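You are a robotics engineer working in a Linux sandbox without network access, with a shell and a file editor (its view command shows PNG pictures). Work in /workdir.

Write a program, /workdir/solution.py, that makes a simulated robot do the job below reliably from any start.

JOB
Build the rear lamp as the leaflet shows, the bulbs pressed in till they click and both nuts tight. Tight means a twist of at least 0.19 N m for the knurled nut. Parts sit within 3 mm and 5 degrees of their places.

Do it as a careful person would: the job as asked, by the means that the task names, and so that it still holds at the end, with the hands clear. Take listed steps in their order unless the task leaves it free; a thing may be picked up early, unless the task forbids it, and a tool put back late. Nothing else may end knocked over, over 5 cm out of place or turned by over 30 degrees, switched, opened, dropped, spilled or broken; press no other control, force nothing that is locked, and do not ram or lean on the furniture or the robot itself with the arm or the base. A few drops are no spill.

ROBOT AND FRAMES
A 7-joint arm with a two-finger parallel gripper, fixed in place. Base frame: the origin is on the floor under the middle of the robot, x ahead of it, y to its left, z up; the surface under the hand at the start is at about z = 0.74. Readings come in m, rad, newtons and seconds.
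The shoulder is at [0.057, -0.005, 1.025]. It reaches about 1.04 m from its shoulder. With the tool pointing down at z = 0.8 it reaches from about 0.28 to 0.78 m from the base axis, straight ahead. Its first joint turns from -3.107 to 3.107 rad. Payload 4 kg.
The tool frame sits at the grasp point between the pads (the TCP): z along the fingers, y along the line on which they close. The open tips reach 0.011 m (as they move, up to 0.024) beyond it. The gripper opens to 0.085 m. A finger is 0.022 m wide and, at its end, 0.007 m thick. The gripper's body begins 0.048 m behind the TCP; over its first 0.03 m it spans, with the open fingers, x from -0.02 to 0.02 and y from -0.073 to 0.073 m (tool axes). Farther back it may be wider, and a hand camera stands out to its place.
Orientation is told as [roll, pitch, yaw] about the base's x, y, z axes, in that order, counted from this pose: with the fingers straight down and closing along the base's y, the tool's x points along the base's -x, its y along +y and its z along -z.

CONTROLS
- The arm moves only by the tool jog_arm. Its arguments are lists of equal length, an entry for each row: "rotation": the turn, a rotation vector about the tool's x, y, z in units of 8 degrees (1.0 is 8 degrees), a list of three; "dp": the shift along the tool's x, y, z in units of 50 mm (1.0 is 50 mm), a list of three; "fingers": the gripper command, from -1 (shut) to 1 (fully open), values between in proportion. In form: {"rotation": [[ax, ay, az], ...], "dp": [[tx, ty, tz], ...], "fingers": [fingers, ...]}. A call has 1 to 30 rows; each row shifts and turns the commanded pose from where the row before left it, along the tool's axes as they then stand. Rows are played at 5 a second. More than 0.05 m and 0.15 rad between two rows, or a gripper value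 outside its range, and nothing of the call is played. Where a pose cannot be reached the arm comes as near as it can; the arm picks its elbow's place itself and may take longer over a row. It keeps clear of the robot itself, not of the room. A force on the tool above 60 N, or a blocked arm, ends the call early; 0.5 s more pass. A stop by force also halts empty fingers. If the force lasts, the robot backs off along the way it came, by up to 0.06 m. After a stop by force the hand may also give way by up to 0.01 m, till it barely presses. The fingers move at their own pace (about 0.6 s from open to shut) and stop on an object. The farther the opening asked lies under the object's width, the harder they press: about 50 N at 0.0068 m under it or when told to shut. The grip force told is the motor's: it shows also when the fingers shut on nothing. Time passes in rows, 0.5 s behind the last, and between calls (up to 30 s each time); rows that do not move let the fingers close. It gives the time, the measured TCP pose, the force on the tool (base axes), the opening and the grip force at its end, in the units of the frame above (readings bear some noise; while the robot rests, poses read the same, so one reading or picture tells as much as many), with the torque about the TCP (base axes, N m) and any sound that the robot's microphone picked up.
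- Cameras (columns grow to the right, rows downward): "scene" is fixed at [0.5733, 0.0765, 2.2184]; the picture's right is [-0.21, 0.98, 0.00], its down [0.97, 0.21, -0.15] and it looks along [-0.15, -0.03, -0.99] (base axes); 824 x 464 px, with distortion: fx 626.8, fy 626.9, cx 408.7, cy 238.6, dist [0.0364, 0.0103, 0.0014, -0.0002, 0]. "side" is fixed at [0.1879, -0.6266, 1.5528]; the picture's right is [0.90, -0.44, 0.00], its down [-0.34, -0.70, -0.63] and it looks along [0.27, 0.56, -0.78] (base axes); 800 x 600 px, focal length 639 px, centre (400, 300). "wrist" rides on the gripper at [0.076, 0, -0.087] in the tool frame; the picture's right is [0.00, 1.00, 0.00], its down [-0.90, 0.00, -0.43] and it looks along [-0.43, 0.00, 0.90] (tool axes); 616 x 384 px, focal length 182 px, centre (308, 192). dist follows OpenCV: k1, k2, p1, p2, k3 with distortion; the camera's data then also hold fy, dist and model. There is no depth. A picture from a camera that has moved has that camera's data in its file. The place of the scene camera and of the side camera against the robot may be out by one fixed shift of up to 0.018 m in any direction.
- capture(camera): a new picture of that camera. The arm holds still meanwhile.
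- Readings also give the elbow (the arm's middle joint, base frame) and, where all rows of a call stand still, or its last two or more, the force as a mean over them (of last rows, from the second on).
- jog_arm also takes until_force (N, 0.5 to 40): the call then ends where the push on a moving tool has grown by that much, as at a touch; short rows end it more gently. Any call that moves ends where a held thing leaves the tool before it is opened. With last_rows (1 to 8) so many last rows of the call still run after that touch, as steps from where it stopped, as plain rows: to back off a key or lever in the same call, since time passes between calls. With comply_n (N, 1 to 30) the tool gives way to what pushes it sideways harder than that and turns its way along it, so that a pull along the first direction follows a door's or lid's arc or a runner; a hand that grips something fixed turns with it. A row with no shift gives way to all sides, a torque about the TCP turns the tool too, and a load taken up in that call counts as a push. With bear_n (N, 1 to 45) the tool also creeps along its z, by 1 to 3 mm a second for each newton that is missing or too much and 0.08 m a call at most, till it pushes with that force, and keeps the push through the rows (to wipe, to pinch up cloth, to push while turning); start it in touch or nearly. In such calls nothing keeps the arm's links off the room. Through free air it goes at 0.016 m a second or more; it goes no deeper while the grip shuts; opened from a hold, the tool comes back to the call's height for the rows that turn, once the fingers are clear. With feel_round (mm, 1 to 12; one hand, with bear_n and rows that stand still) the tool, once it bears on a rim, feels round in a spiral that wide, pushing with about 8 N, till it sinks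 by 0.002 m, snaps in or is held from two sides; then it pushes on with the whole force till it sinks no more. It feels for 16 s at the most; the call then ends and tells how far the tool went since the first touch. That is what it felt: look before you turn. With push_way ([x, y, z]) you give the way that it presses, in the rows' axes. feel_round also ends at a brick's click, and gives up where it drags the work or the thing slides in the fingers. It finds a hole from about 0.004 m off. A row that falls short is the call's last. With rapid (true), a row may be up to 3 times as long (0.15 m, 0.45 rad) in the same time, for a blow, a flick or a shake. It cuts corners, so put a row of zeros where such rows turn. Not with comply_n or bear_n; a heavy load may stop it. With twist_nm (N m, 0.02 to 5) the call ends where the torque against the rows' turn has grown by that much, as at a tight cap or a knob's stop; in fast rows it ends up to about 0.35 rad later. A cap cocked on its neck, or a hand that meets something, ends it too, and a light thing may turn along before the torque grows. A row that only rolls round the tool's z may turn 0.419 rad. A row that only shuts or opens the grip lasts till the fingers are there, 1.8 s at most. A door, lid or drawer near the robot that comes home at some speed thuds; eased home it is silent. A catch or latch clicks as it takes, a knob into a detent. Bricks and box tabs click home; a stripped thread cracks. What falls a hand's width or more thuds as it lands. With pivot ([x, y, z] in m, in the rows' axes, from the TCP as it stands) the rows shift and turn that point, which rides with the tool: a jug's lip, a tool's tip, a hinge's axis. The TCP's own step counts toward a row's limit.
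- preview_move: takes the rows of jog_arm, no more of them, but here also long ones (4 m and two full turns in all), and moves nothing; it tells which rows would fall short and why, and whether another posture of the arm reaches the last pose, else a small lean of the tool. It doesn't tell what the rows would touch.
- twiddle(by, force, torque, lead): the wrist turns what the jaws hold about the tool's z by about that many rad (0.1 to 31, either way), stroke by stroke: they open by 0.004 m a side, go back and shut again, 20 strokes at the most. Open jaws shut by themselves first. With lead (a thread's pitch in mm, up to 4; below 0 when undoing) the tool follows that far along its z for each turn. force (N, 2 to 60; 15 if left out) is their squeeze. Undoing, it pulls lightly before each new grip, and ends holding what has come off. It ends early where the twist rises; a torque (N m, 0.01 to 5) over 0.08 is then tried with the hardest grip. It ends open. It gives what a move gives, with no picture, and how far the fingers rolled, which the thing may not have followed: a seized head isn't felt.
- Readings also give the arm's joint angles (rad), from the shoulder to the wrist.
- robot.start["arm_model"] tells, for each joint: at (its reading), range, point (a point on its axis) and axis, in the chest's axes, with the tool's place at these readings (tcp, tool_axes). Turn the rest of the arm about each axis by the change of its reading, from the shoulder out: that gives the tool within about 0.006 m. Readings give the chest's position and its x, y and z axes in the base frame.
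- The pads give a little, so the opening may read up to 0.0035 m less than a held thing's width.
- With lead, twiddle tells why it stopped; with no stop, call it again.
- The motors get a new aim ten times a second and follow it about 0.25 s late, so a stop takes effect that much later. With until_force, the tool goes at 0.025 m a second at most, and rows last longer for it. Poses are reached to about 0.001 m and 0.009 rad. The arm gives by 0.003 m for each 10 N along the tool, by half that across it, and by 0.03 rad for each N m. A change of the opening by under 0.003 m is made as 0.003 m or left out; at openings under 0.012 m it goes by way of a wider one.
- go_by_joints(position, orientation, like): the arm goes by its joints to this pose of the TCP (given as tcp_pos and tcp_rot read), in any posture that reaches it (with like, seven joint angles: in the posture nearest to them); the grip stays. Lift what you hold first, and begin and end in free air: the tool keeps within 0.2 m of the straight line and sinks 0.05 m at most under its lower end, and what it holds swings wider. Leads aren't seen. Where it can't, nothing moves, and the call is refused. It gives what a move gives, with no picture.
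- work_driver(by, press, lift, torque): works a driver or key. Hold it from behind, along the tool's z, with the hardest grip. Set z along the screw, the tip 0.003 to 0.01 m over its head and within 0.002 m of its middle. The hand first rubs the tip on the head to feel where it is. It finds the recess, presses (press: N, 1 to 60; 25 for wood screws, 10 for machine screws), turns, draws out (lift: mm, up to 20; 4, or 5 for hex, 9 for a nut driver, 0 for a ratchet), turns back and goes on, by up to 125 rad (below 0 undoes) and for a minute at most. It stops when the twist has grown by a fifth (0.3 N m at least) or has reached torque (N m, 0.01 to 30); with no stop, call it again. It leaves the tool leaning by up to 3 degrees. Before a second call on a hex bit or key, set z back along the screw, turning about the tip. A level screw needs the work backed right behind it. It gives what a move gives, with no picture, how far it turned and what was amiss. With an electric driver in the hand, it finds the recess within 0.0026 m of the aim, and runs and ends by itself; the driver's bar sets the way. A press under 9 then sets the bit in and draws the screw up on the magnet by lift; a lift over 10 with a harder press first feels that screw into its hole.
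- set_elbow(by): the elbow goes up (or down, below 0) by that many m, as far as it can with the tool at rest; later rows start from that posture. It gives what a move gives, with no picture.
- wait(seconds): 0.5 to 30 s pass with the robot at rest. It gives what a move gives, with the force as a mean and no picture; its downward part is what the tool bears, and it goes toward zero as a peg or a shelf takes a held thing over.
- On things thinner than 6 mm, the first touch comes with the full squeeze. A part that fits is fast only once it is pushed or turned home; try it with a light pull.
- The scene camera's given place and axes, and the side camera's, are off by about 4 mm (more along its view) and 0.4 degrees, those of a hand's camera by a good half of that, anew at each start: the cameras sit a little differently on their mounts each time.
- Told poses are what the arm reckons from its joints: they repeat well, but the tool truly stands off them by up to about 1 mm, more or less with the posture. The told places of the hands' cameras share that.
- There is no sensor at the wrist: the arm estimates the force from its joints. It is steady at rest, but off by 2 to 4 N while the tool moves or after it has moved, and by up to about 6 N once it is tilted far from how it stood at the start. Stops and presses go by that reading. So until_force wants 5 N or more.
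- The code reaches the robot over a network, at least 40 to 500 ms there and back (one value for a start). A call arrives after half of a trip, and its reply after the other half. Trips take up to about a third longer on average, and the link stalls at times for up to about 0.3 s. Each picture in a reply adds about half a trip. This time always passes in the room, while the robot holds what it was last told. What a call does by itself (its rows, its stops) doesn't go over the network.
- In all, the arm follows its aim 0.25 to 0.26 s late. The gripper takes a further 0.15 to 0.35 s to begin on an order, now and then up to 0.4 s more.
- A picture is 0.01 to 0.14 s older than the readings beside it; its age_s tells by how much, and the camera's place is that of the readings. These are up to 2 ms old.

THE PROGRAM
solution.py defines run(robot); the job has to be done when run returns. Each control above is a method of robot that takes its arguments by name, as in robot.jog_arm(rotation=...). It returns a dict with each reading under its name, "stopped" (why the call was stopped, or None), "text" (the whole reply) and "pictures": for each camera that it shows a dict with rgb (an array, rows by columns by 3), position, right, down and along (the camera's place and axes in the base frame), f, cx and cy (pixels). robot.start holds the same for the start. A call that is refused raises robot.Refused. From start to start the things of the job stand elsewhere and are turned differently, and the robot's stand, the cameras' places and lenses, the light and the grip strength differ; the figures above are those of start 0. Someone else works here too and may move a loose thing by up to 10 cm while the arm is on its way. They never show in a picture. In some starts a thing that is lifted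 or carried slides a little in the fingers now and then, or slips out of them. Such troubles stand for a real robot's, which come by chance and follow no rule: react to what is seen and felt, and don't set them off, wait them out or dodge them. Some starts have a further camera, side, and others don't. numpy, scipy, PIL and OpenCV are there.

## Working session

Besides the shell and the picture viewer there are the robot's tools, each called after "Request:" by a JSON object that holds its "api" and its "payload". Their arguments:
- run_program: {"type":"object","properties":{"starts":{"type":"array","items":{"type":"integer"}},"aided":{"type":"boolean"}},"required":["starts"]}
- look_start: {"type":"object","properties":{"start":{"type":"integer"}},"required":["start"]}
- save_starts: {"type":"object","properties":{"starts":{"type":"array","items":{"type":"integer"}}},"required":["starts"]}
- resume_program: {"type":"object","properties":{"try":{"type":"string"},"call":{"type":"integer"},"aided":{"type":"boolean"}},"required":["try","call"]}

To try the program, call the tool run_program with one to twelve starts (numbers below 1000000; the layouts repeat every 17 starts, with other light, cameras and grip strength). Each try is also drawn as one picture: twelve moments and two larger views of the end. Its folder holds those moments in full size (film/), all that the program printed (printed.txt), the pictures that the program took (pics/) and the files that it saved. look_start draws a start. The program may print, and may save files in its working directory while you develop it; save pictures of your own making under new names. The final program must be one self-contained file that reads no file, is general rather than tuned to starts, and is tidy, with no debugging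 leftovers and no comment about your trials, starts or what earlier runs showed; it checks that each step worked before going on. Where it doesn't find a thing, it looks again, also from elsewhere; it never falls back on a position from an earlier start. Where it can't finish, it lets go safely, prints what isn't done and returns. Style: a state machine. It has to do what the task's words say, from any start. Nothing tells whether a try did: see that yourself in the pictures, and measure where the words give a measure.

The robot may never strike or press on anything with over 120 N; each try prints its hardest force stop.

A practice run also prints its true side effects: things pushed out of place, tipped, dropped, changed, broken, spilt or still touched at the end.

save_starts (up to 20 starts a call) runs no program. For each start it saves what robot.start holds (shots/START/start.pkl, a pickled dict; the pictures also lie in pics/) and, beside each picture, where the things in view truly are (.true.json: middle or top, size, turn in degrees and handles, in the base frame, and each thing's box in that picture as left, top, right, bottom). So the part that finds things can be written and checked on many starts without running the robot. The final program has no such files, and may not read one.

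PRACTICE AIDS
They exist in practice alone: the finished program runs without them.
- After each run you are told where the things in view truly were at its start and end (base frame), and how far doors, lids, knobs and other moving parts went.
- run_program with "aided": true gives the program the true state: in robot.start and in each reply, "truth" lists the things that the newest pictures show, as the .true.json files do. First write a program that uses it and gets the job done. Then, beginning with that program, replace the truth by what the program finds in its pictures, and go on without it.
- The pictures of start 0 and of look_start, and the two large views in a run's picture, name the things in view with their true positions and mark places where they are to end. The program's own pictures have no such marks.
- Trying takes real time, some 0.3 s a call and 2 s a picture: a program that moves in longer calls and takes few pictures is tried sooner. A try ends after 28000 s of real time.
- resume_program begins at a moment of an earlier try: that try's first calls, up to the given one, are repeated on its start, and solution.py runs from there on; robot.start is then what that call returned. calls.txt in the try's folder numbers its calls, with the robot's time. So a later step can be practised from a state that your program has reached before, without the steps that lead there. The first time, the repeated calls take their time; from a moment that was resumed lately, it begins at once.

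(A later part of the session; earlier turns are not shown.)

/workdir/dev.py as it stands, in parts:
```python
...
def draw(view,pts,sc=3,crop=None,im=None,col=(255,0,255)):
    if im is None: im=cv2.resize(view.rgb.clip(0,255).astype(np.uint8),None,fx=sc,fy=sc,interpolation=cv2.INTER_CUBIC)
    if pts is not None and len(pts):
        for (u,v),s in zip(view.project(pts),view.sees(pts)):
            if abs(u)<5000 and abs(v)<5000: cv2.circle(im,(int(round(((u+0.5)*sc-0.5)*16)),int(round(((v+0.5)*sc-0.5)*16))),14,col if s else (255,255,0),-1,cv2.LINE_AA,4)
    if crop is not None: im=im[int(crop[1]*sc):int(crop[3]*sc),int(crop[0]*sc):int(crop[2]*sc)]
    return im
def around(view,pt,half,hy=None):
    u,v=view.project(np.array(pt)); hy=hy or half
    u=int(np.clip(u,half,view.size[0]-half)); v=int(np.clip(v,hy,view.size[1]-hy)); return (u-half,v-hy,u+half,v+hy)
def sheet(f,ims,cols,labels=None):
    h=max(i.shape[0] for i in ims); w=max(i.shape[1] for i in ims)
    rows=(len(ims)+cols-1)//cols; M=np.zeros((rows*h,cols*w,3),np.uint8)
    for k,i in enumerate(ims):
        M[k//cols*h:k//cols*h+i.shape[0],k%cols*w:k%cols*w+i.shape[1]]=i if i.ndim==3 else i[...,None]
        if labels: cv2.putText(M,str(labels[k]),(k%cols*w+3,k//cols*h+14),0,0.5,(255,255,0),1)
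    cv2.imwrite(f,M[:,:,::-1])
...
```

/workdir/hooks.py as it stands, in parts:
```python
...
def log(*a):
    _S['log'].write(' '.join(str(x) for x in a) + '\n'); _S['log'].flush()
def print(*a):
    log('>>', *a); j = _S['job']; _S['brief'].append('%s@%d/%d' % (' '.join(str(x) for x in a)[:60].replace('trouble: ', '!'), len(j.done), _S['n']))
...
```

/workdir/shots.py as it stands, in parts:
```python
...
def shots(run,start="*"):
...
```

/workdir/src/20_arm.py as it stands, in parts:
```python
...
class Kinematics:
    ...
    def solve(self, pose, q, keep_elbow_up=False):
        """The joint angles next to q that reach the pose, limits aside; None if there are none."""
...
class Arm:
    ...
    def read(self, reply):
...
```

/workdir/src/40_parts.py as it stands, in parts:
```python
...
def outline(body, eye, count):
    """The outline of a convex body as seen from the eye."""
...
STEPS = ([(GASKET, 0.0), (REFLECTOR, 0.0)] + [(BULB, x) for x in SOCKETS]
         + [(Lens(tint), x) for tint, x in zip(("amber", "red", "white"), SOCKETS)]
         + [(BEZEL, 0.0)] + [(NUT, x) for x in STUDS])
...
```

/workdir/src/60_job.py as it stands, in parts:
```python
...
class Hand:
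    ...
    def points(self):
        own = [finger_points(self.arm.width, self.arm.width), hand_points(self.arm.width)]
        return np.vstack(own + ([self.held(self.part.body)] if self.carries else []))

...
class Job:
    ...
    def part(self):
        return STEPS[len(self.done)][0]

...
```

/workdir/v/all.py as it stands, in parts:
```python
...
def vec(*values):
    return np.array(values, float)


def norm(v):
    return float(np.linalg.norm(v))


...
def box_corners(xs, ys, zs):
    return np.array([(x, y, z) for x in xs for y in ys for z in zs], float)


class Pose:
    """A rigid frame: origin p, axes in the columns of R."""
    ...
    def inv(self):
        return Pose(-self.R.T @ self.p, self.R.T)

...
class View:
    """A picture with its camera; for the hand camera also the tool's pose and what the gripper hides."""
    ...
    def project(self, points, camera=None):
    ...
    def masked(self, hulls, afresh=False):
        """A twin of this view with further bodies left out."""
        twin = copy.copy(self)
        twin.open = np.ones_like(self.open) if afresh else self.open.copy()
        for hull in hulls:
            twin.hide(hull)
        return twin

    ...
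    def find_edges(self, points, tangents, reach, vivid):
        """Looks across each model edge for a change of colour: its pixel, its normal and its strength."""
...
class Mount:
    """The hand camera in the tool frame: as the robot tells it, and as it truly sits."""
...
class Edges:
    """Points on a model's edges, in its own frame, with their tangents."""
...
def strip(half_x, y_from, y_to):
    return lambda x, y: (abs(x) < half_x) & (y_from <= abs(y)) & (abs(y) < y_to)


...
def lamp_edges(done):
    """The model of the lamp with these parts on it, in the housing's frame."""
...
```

```bash
cd /workdir; grep -n -B7 -A7 'left the tool' runs/019_start{3,12}/log.txt | cut -c19-260 | sed 's/q=\[[^]]*\]//; s/T=\[[^]]*\]//'; echo; cat runs/019_start*/log.txt | grep 'held was' | python3 -c "
import sys,re,numpy as np
for l in sys.stdin:
    m=re.search(r'TRUE \[([^\]]*)\]',l)
    if m and np.abs(np.array(m.group(1).split(),float)).max()>2.9: print(l.strip()[:220])"
```

```text
g.txt-236-    found bezel [0.1174 0.6856 0.7573] tilt 0.00 [([0.117, 0.685, 0.757], 0)]
g.txt-237-[plan] step 8 call 426 shot 100 t=713 p=[0.115 0.63  0.864] 
g.txt-238-    grasp 82 cost 0.00 risk 0.00 ease 1.00 pitch 0.00 w 0.058 rest None cpu 0.4
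g.txt-239-[take] step 8 call 426 shot 100 t=713 p=[0.115 0.63  0.864] 
g.txt-240-      fit [0.3 0.7 0.2 0.  1.1 1. ] share 0.93 n 109
g.txt-241-      fit [-0.1 -0.  -0.   1.5 -0.6 -0.3] share 0.87 n 89
g.txt-242-[bring] step 8 call 436 shot 102 t=730 p=[0.095 0.664 0.804] 
g.txt:243:      #437 jog_arm t=732 p=[0.1556, 0.6323, 0.8159] F=[0.4, -2.0, 1.2]  w=0.0048/0 stop='stopped in row 7: the held thing left the tool; the commanded pose is now the measured one' heard=None 
g.txt-244->> trouble: the part left the fingers
g.txt-245-[recover] step 8 call 437 shot 102 t=732 p=[0.156 0.632 0.816] 
g.txt-246-[find] step 8 call 439 shot 102 t=735 p=[0.156 0.632 0.866] 
g.txt-247-    found bezel [0.1567 0.6573 0.7573] tilt 0.00 [([0.157, 0.657, 0.757], 0)]
g.txt-248-[plan] step 8 call 443 shot 103 t=742 p=[0.148 0.578 0.864] 
g.txt-249-    grasp 82 cost 0.00 risk 0.00 ease 1.00 pitch 0.00 w 0.058 rest None cpu 0.5
g.txt-250-[take] step 8 call 443 shot 103 t=742 p=[0.148 0.578 0.864] 

og.txt-275-    grasp 49 cost 0.00 risk 0.00 ease 0.92 pitch 0.00 w 0.046 rest None cpu 0.4
og.txt-276-[take] step 6 call 516 shot 109 t=887 p=[ 0.311 -0.3    0.864] 
og.txt-277-      fit [-0.2 -0.1 -0.  -0.   0.1  0. ] share 0.82 n 63
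og.txt-278-      fit [-0.1  0.2 -0.  -0.1  0.1 -0. ] share 0.82 n 63
og.txt-279-[bring] step 6 call 529 shot 111 t=907 p=[ 0.345 -0.337  0.803] 
og.txt-280-      held was [-0.1  0.4 17.8] [-0.2  0.1  0.1] 28 t0 | [ 0.9 -0.9 -0.1] 26 t0 | [-3.2  0.3  0. ] 15 t0 | [-0.7 -0.2  0.8] 40 t2 pick 0 share 0.58 TRUE [-0.1 -0.2  0.2] 0
og.txt-281-      fit [-1.5  0.1  0.1 -0.   0.   0.6] share 0.52 n 38
og.txt:282:      #536 jog_arm t=919 p=[0.4898, -0.0031, 0.8296] F=[-0.7, 0.7, -0.5]  w=0.0452/5 stop='stopped in row 1: the held thing left the tool; the commanded pose is now the measured one' heard=None 
og.txt-283-      held was [-0.3  0.5 17.8] [ 0.1 -0.1  0. ] 15 t0 | [ 2.2  0.1 -0. ] 11 t0 | [-3.3  0.2 -0. ] 11 t0 | [-0.3 -0.3  0.8] 16 t0 pick 0 share 0.32 TRUE [-2.4 -0.5 10.1] 0
og.txt-284->> trouble: the red lens sits askew in the hand
og.txt-285-[recover] step 6 call 537 shot 113 t=919 p=[ 0.49  -0.003  0.83 ] 
og.txt-286-[lay_down] step 6 call 537 shot 113 t=919 p=[ 0.49  -0.003  0.83 ] 
og.txt-287-      #539 jog_arm t=927 p=[0.345, -0.3365, 0.783] F=[-0.2, -0.1, -0.1]  w=0.0452/17 stop='touch' heard=None 
og.txt-288-[find] step 6 call 541 shot 113 t=930 p=[ 0.344 -0.336  0.843] 
og.txt-289-    found red lens [ 0.3409 -0.3374  0.7536] tilt 0.00 [([0.341, -0.337, 0.756], 0)]

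held was [-30.9  -0.   10.1] [-0.2  0.  -0.1] 26 t0 | [ 3.1 -0.1 -0. ] 17 t0 | [-2.4  0.   0.1] 18 t0 | [1.7 0.1 7.5] 57 t7 pick 3 share 0.68 TRUE [ 1.2 -0.1  9.7] 8
held was [-0.3  0.5 17.8] [ 0.1 -0.1  0. ] 15 t0 | [ 2.2  0.1 -0. ] 11 t0 | [-3.3  0.2 -0. ] 11 t0 | [-0.3 -0.3  0.8] 16 t0 pick 0 share 0.32 TRUE [-2.4 -0.5 10.1] 0
held was [-28.4   0.1  24.1] [ 0.2  0.4 -0.2] 28 t0 | [1.1 0.5 0.3] 25 t0 | [-1.9 -0.3 -0.4] 35 t0 | [0.9 0.1 3.2] 83 t5 pick 3 share 0.83 TRUE [0.6 0.3 3.6] 5
held was [-31.4  -0.   16.6] [-0. -0. -0.] 37 t0 | [0.5 0.1 0.1] 52 t0 | [-0.6 -0.2 -0.1] 70 t0 | [-0.5 -0.   3.1] 78 t3 pick 2 share 0.76 TRUE [ 0.3 -0.1  4.1] 3
held was [-32.   -0.3  16.6] [ 0.3 -0.  -0.2] 57 t0 | [ 1.8  0.  -0. ] 44 t0 | [-2.8  0.2  0. ] 45 t0 | [0.  0.3 3.4] 86 t3 pick 0 share 0.62 TRUE [ 0.7 -0.5  4. ] 3
held was [-31.7  -0.3  16.4] [-0.3  0.2  0.6] 67 t0 | [0.5 0.3 0.7] 63 t0 | [-0.5  0.3  0.5] 70 t0 | [-0.4  0.3  2.5] 79 t1 pick 0 share 0.73 TRUE [ 0.5 -0.1  3.7] 1
held was [-29.    0.2  24.2] [-0.3  0.  -0.2] 45 t0 | [2.7 0.  0.1] 33 t0 | [-0.9  1.2 -0.5] 48 t0 | [ 1.2 -0.1  2.8] 113 t4 pick 3 share 0.94 TRUE [1.1 1.5 4.2] 4
```

```bash
cd /workdir; f(){ sed 's/q=\[[^]]*\]//; s/T=\[[^]]*\]//; s/heard=None//' | cut -c1-200; }; awk '/step 0 call 25 /,/step 1 call/' runs/019_start9/log.txt | f | head -48
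```

```text
(no output)
```

```bash
cd /workdir; f(){ sed 's/q=\[[^]]*\]//; s/T=\[[^]]*\]//; s/heard=None//' | cut -c1-200; }; awk '/\[find\] step 8 /,/step 9 call/' runs/019_start9/log.txt | f | head -26; echo ======; awk '/\[find\] step 8 /,/step 9 call/' runs/019_start8/log.txt | f | head -24
```

```text
[find] step 8 call 521 shot 109 t=864 p=[ 0.491 -0.114  0.88 ] 
    found bezel [0.4991 0.3663 0.7569] tilt 0.00 [([0.498, 0.367, 0.757], 0)]
[plan] step 8 call 527 shot 112 t=877 p=[0.459 0.33  0.863] 
    grasp 0 cost 0.00 risk 0.00 ease 1.00 pitch 0.00 w 0.058 rest None cpu 0.7
[take] step 8 call 527 shot 112 t=877 p=[0.459 0.33  0.863] 
      fit [-0.3  0.   0.3  1.4 -1.  -0.1] share 0.94 n 118
      fit [-0.   0.1 -0.1  1.4  0.5 -0.2] share 0.91 n 96
[bring] step 8 call 536 shot 114 t=890 p=[0.529 0.371 0.803] 
      held was [-30.6  -0.2  16.1] [-0.3  0.2 -0. ] 75 t0 | [2.1 0.2 0.1] 40 t0 | [-0.4  0.2  0. ] 72 t0 | [-0.3  0.2 -0.2] 75 t0 pick 0 share 0.82 TRUE [-0.5  0.3  0.5] 0
      fit [-1.  -1.2  0.1  0.   0.   1.1] share 0.73 n 37
      held was [-30.9  -0.1  16.1] [ 0.  0. -0.] 78 t0 | [0.1 0.  0. ] 77 t0 | [-2.4  0.1  0.1] 49 t0 | [ 0.  0. -0.] 78 t0 pick 0 share 0.86 TRUE [-0.  -0.1 -0.1] 0
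    lined up [  -1.6   -0.9   49.4 -126.6   -1.2   49.3]
[insert] step 8 call 547 shot 116 t=905 p=[ 0.492 -0.084  0.84 ] 
      #549 jog_arm t=909 p=[0.4918, -0.0828, 0.827] F=[-0.3, 2.4, -0.9]  w=0.0580/56 stop='touch'  
[bring] step 8 call 550 shot 116 t=911 p=[ 0.492 -0.084  0.84 ] 
      held was [-30.9  -0.   16.1] [-0.  -0.1 -0.1] 75 t0 | [ 0.  -0.1 -0.1] 75 t0 | [-0.1 -0.1 -0. ] 74 t0 | [-0.  -0.1 -0.1] 75 t0 pick 0 share 0.82 TRUE [-0.5  0.9 -0.1] 0
      fit [-1.  -1.4  0.1  0.   0.   1.3] share 0.73 n 37
      held was [-30.9  -0.1  16. ] [ 0.  -0.   0.1] 78 t0 | [ 0.  -0.   0.1] 78 t0 | [-2.7  0.   0.1] 49 t0 | [-0.   0.   0.3] 76 t0 pick 0 share 0.86 TRUE [-0.2  0.8  0.1] 0
    lined up [  -1.5   -1.    48.8 -126.5   -2.2   48.1]
[insert] step 8 call 561 shot 118 t=923 p=[ 0.492 -0.084  0.839] 
      #563 jog_arm t=928 p=[0.4921, -0.0834, 0.8269] F=[-2.3, -0.6, 0.1]  w=0.0580/56 stop='touch'  
[bring] step 8 call 564 shot 118 t=929 p=[ 0.491 -0.083  0.839] 
      held was [-30.9  -0.1  16.1] [ 0.1  0.  -0.1] 76 t0 | [ 0.1  0.  -0.1] 75 t0 | [-0.3  0.   0.1] 68 t0 | [ 0.1  0.  -0.1] 76 t0 pick 0 share 0.84 TRUE [-0.5  0.7 -0.1] 0
      fit [-0.6 -1.3  0.1 -0.   0.   0.9] share 0.41 n 21
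      held was [-30.8  -0.1  15.9] [-0.  -0.1  0. ] 80 t0 | [ 0.1 -0.   0. ] 80 t0 | [-3.8  0.  -0. ] 49 t0 | [-0.1 -0.   0.4] 81 t1 pick 0 share 0.88 TRUE [-0.6  0.5  0.6] 0
    lined up [   1.4   -0.3   49.2 -123.6    0.1   49.8]
======
[find] step 8 call 376 shot 81 t=630 p=[0.542 0.29  0.876] 
    found bezel [0.5205 0.801  0.7563] tilt 0.38 [([0.52, 0.801, 0.755], 21)]
[plan] step 8 call 382 shot 84 t=643 p=[0.484 0.735 0.828] 
    grasp 75 cost 1.15 risk 1.23 ease 0.51 pitch 0.85 w 0.018 rest [0.7502 0.1389 0.7535] cpu 1.2
[take] step 8 call 384 shot 86 t=643 p=[0.484 0.735 0.828] 
      fit [ 0.3 -0.6 -0.5 -1.5  0.3 -1.4] share 0.98 n 104
      fit [ 0.  -0.6 -0.1  0.6 -0.4  9.3] share 0.28 n 34
>> trouble: the bezel is no longer where it was
[recover] step 8 call 391 shot 88 t=655 p=[0.488 0.787 0.769] 
[find] step 8 call 393 shot 88 t=658 p=[0.488 0.787 0.818] 
    found bezel [0.5196 0.8066 0.7543] tilt 0.35 [([0.519, 0.807, 0.753], 20)]
[plan] step 8 call 397 shot 89 t=664 p=[0.483 0.737 0.828] 
    grasp 76 cost 1.30 risk 1.74 ease 0.90 pitch 1.00 w 0.018 rest [0.7811 0.1383 0.7515] cpu 1.2
[take] step 8 call 399 shot 91 t=664 p=[0.483 0.737 0.828] 
      fit [ 0.3 -1.3 -0.5 -0.3  2.2  2.2] share 0.92 n 81
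>> trouble: something is in the way beside the bezel
[recover] step 8 call 404 shot 92 t=678 p=[0.488 0.792 0.769] 
[find] step 8 call 406 shot 92 t=680 p=[0.488 0.792 0.816] 
    found bezel [0.5186 0.8069 0.7542] tilt 0.35 [([0.518, 0.807, 0.753], 20)]
[plan] step 8 call 410 shot 93 t=687 p=[0.482 0.743 0.828] 
    grasp 76 cost 1.30 risk 1.61 ease 0.89 pitch 1.00 w 0.018 rest [0.7811 0.1383 0.7514] cpu 1.2
[take] step 8 call 412 shot 95 t=687 p=[0.482 0.743 0.828] 
      fit [ 0.5 -1.3 -0.6 -4.7  2.6  1.4] share 0.91 n 80
>> trouble: something is in the way beside the bezel
```

```bash
cd /workdir; cat > t19.py <<'E'
from shots import *
V=shots(19,9); ims=[]
for i in (114,8):
    v=V[i]; L=V[114].lamp; E=lamp_edges(STEPS[:v.step])(L.inv()(v.camera.p))
    m=v.masked([L(p.body+(x,0,p.seat)) for p,x in STEPS[:v.step] if not isinstance(p,Plate)]+([(v.tool@v.held)(v.part.body)] if v.held else []))
    ims.append(draw(m,L(E.points),3,(110,20,500,290)))
sheet('v/a.png',ims,1)
E
python3 t19.py
```

```text
(no output)
```

View /workdir/v/a.png

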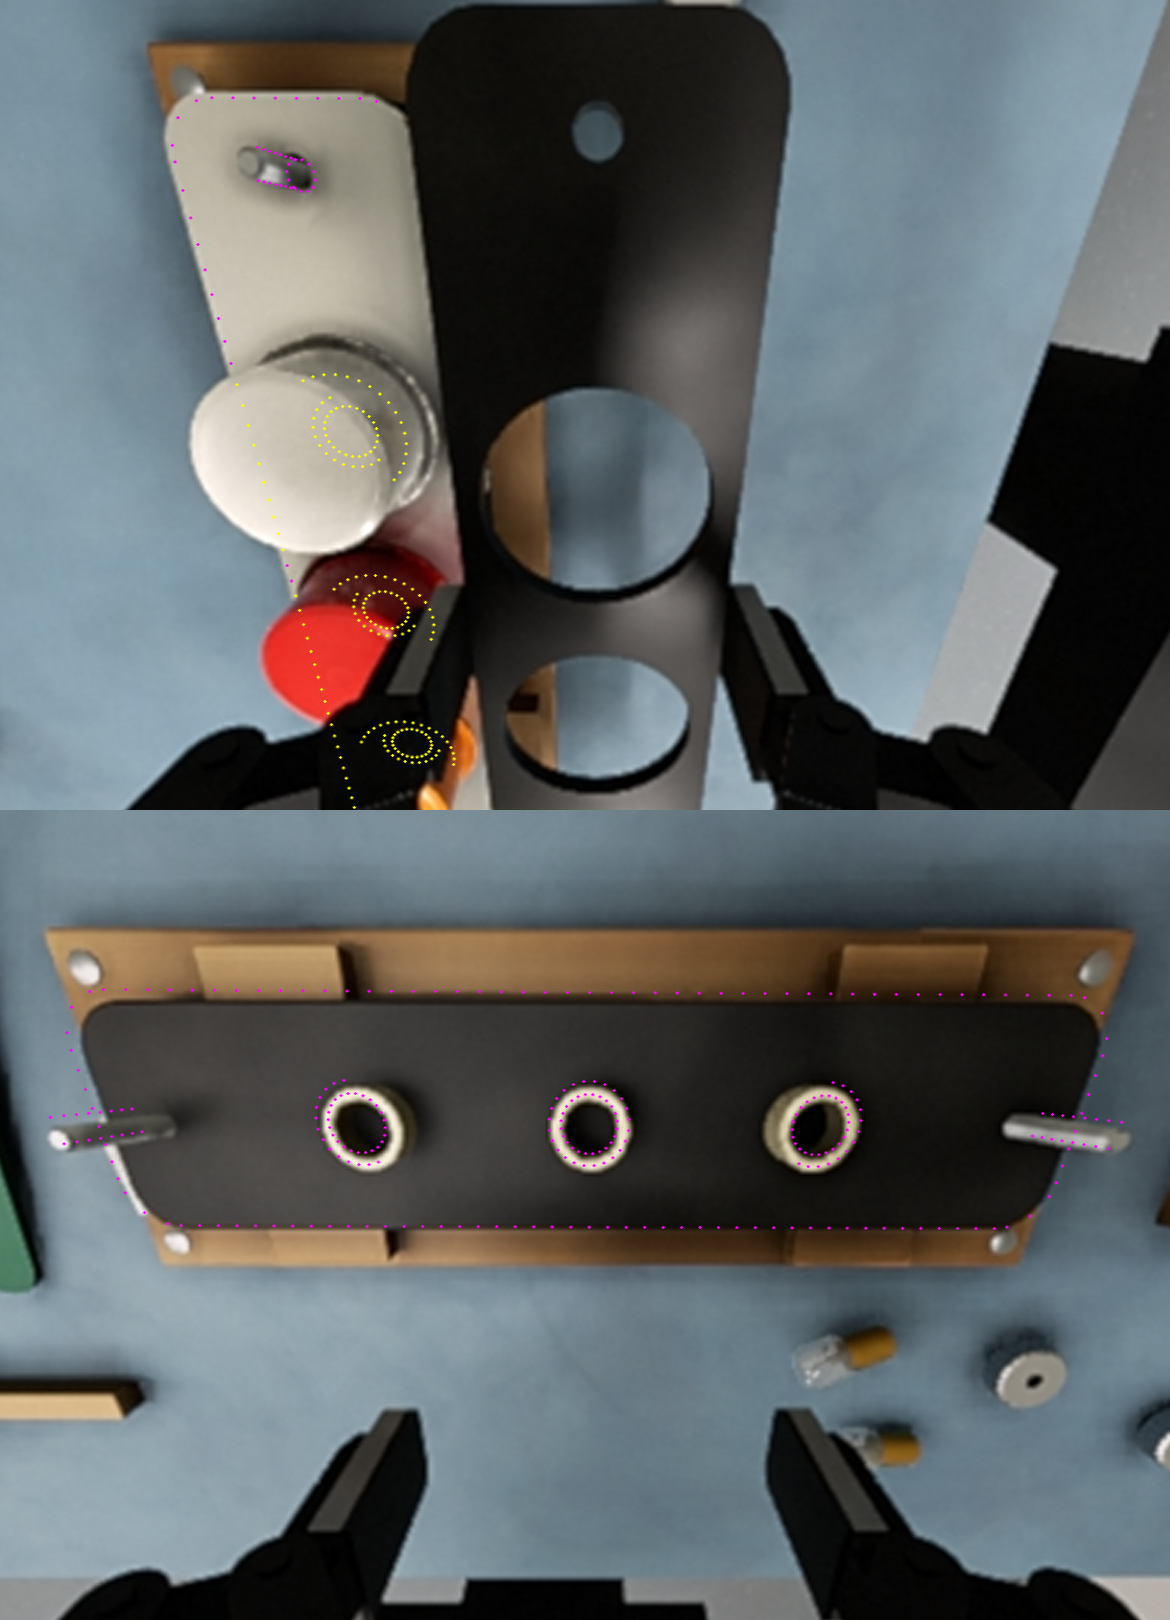

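```bash
cd /workdir; cat > t20.py <<'E'
from shots import *
for s in (1,2,3,5,7,8,9,10,11,12):
    V=shots(19,s); ref=V[-1]; L=ref.lamp; views=[]
    m=Mount(); m.true=Pose(*ref.s['mount'])
    for v in V:
        if v.tag in('calibrate wrist',) or (v.tag=='check wrist' and v.step<4):
            w=View(v.s['pic'],v.width,m); views.append(w.masked([L(box_corners((-0.144,0.144),(-0.033,0.033),(-0.02,0.014)))]))
    p0=vec(0.158,-0.158,0.052,-0.052,-0.02)
    def items(p):
        def model(eye): return Edges(outline(box_corners(p[0:2],p[2:4],(p[4],-0.032)),eye,160),vivid=True)
        return model
    p=p0.copy()
    for reach in (8,5,3,2,1.5):
        A=[];b=[]
        for v in views:
            eye=L.inv()(v.camera.p); E=items(p)(eye); px,n,st,seen=v.find_edges(L(E.points),E.tangents@L.R.T,reach,True); g=seen&(st>15)
            P=E.points[g]; r=np.einsum('ij,ij->i',v.project(L(P))-px[g],n[g]); J=[]
            for k,ax in enumerate((0,0,1,1,2)):
                d=np.zeros_like(P); d[:,ax]=1e-4*(abs(P[:,ax]-p[k])<1e-6); J.append(np.einsum('ij,ij->i',v.project(L(P+d))-v.project(L(P)),n[g])/1e-4)
            A.append(np.array(J).T); b.append(r)
        A=np.vstack(A); b=np.concatenate(b); d=np.zeros(5)
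        for _ in range(5):
            r=b+A@d; w=1/(1+(r/max(0.35,reach/4))**2); d=d-np.linalg.solve(A.T@(A*w[:,None])+np.eye(5)*1e3,A.T@(w*r))
        p=p+d
    print(s,(p*1000).round(1),len(b),np.median(abs(r)).round(2))
E
python3 t20.py
```

```text
1 [ 159.1 -159.1   51.2  -51.6  -21.2] 812 0.22
2 [ 159.3 -160.1   51.7  -51.6  -21.9] 830 0.16
3 [ 159.2 -159.3   51.8  -51.4  -21.6] 829 0.2
5 [ 159.1 -159.4   51.5  -51.5  -21.2] 837 0.17
7 [ 159.7 -159.7   51.6  -51.7  -22. ] 691 0.19
8 [ 159.7 -159.2   51.5  -51.6  -21.5] 766 0.14
9 [ 158.9 -159.4   51.5  -51.3  -21.2] 820 0.2
10 [ 159.6 -159.5   51.8  -51.6  -22.2] 787 0.17
11 [ 159.4 -159.    51.6  -51.3  -21.5] 832 0.17
12 [ 159.8 -159.    51.3  -51.5  -21. ] 841 0.2
```

```bash
cd /workdir; cat > t21.py <<'E'
from shots import *
ims=[];lab=[]
for s,idx in ((8,(83,86,87,91)),(10,(53,62,63)),(1,(12,16)),(7,(44,)),(12,(129,)),(2,(36,))):
    V=shots(19,s)
    for i in idx:
        v=V[i]; P=V[i+1].pose if v.tag.startswith('find') else v.pose
        c=P(v.part.body.mean(0)); ims.append(draw(v,model(v,v.part,P),2,around(v,c,125,90))); lab.append(f'{s}:{i} {v.tag}')
sheet('v/a.png',ims,3,lab)
E
python3 t21.py
```

```text
(no output)
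```

View /workdir/v/a.png

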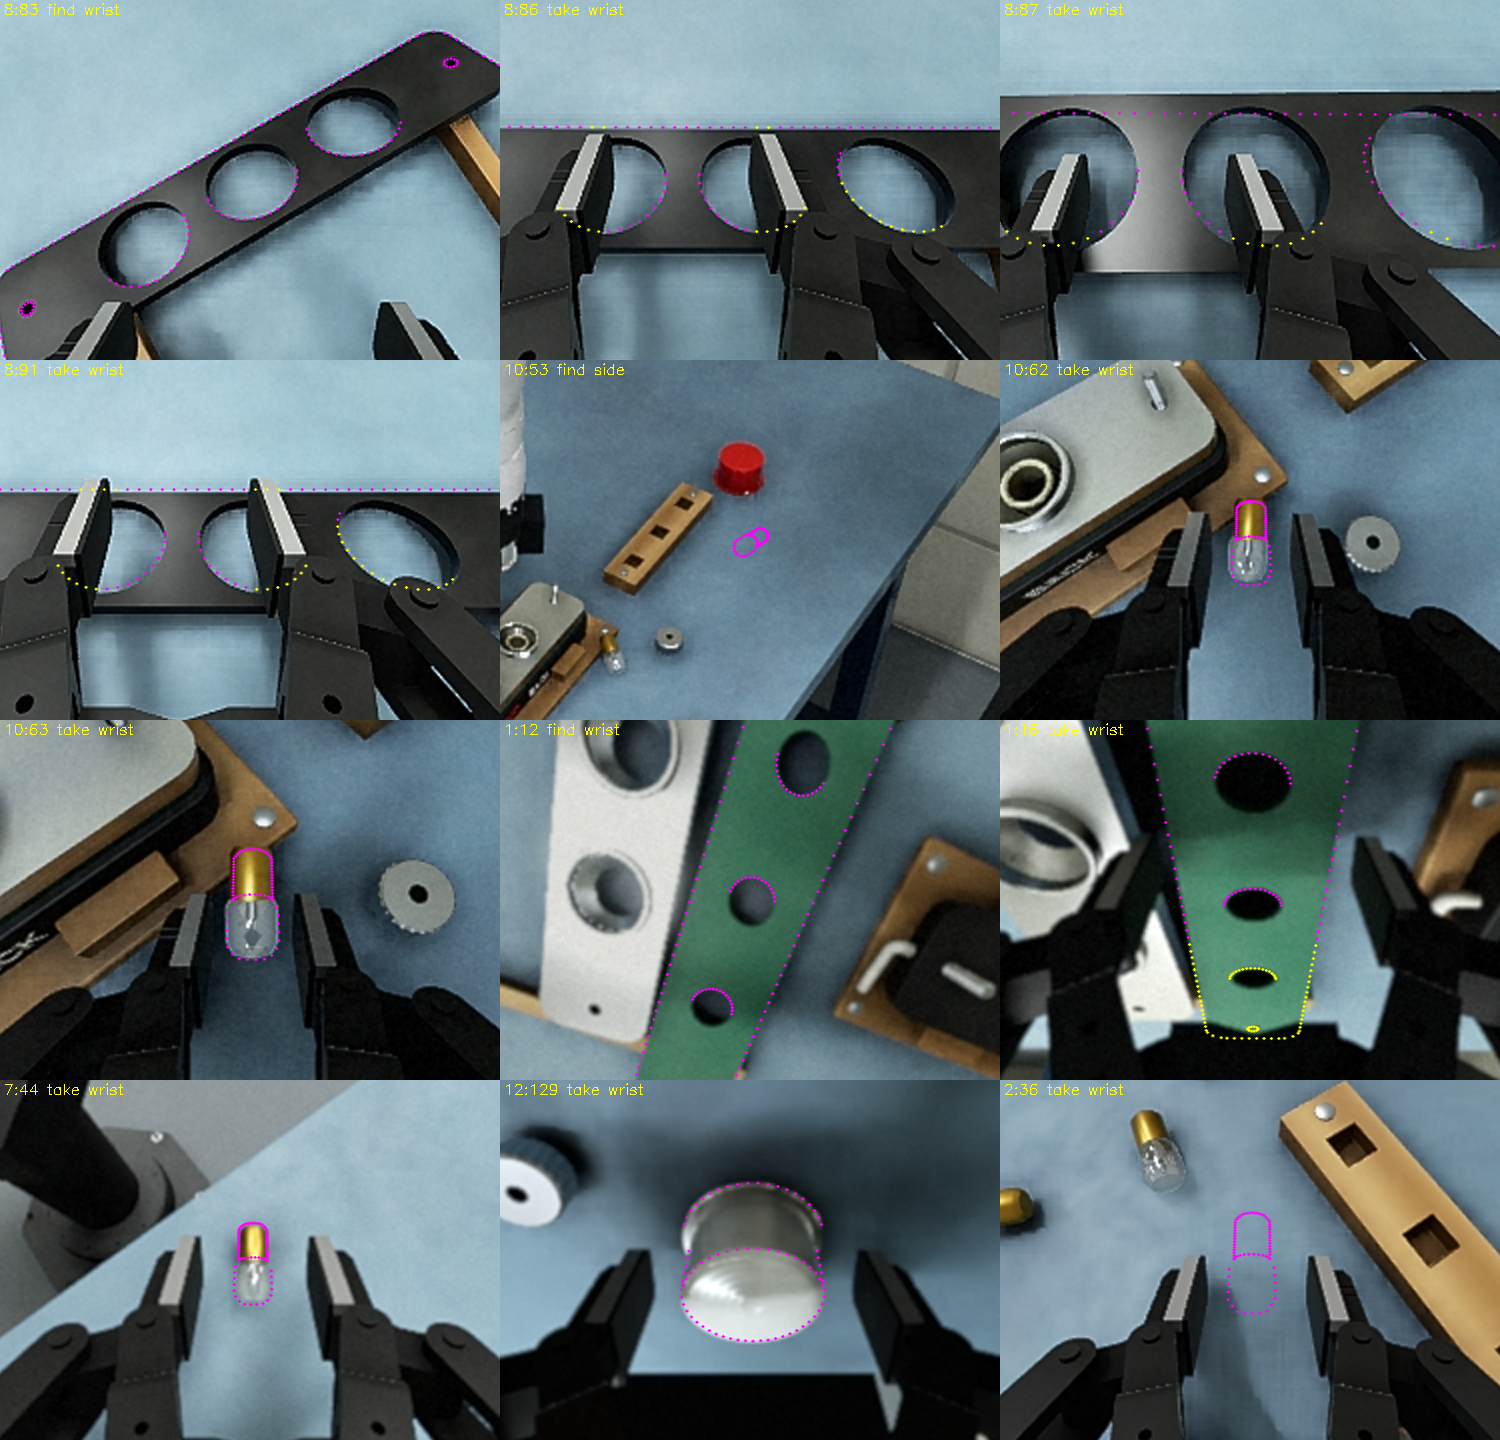

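```bash
cd /workdir; cat > stats.py <<'E'
import sys,glob,re,collections
for d in sorted(glob.glob(f'runs/{int(sys.argv[1]):03d}_*'),key=lambda d:int(d.split('start')[1])):
    L=[(m.group(1),int(m.group(2)),int(m.group(3)),int(m.group(4))) for m in re.finditer(r'^\[(\w+)\] step (\d+) call (\d+) shot \d+ t=(\d+)',open(d+'/log.txt').read(),re.M)]
    J=[int(l.split()[0]) for l in open(d+'/calls.txt') if 'go_by' in l]
    where=[next((f'{s}{k}' for s,k,c,t in L[::-1] if c<j),'') for j in J][2:]
    ins=collections.Counter(k for s,k,c,t in L if s=='insert'); lay=collections.Counter(k for s,k,c,t in L if s=='lay_down')
    print(d[9:],'inserts',''.join(str(min(ins[k],9)) for k in range(11)),'lay',''.join(str(min(lay[k],9)) for k in range(11)),'joints',' '.join(where))
E
python3 stats.py 19; cat > t22.py <<'E'
from shots import *
ims=[];lab=[]
for s in (10,1,5,12):
    V=shots(19,s); v=[v for v in V if v.tag=='check wrist' and v.step==3][0]
    ims.append(draw(v,None,3,around(v,v.lamp((-0.01,0,0.02)),60,100))); lab.append(s)
for s in (1,5,9,11):
    V=shots(19,s); v=[v for v in V if v.tag=='find wrist' and v.step==9][-1]; w=[v for v in V if v.tag=='take wrist' and v.step==9][-1]
    c=[v for v in V if v.tag=='calibrate wrist'][1]
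    t=min([t for t in c.truth if 'nut' in t['name']],key=lambda t:norm(c.project(vec(*t['centre']))-(308,150)))
    ims.append(np.vstack([draw(w,None,6,around(w,w.pose((0,0,0.009)),30,25)),draw(c,None,10,around(c,t['centre'],18,15))])); lab.append(s)
sheet('v/a.png',ims,4,lab)
E
python3 t22.py
```

```text
start1 inserts 11131111111 lay 00021000000 joints bring3 find5
start2 inserts 23115211513 lay 00110000000 joints 
start3 inserts 11211111211 lay 00011000000 joints 
start5 inserts 11111111211 lay 00011000100 joints 
start6 inserts 10000000000 lay 00000000000 joints 
start7 inserts 11000000000 lay 00200000000 joints 
start8 inserts 11121111000 lay 00001000000 joints 
start9 inserts 71111112711 lay 10111000100 joints 
start10 inserts 11110000000 lay 00110000000 joints 
start11 inserts 11111111111 lay 00220000000 joints 
start12 inserts 11721110000 lay 00231010000 joints 
start13 inserts 11100000000 lay 00100000000 joints 
```

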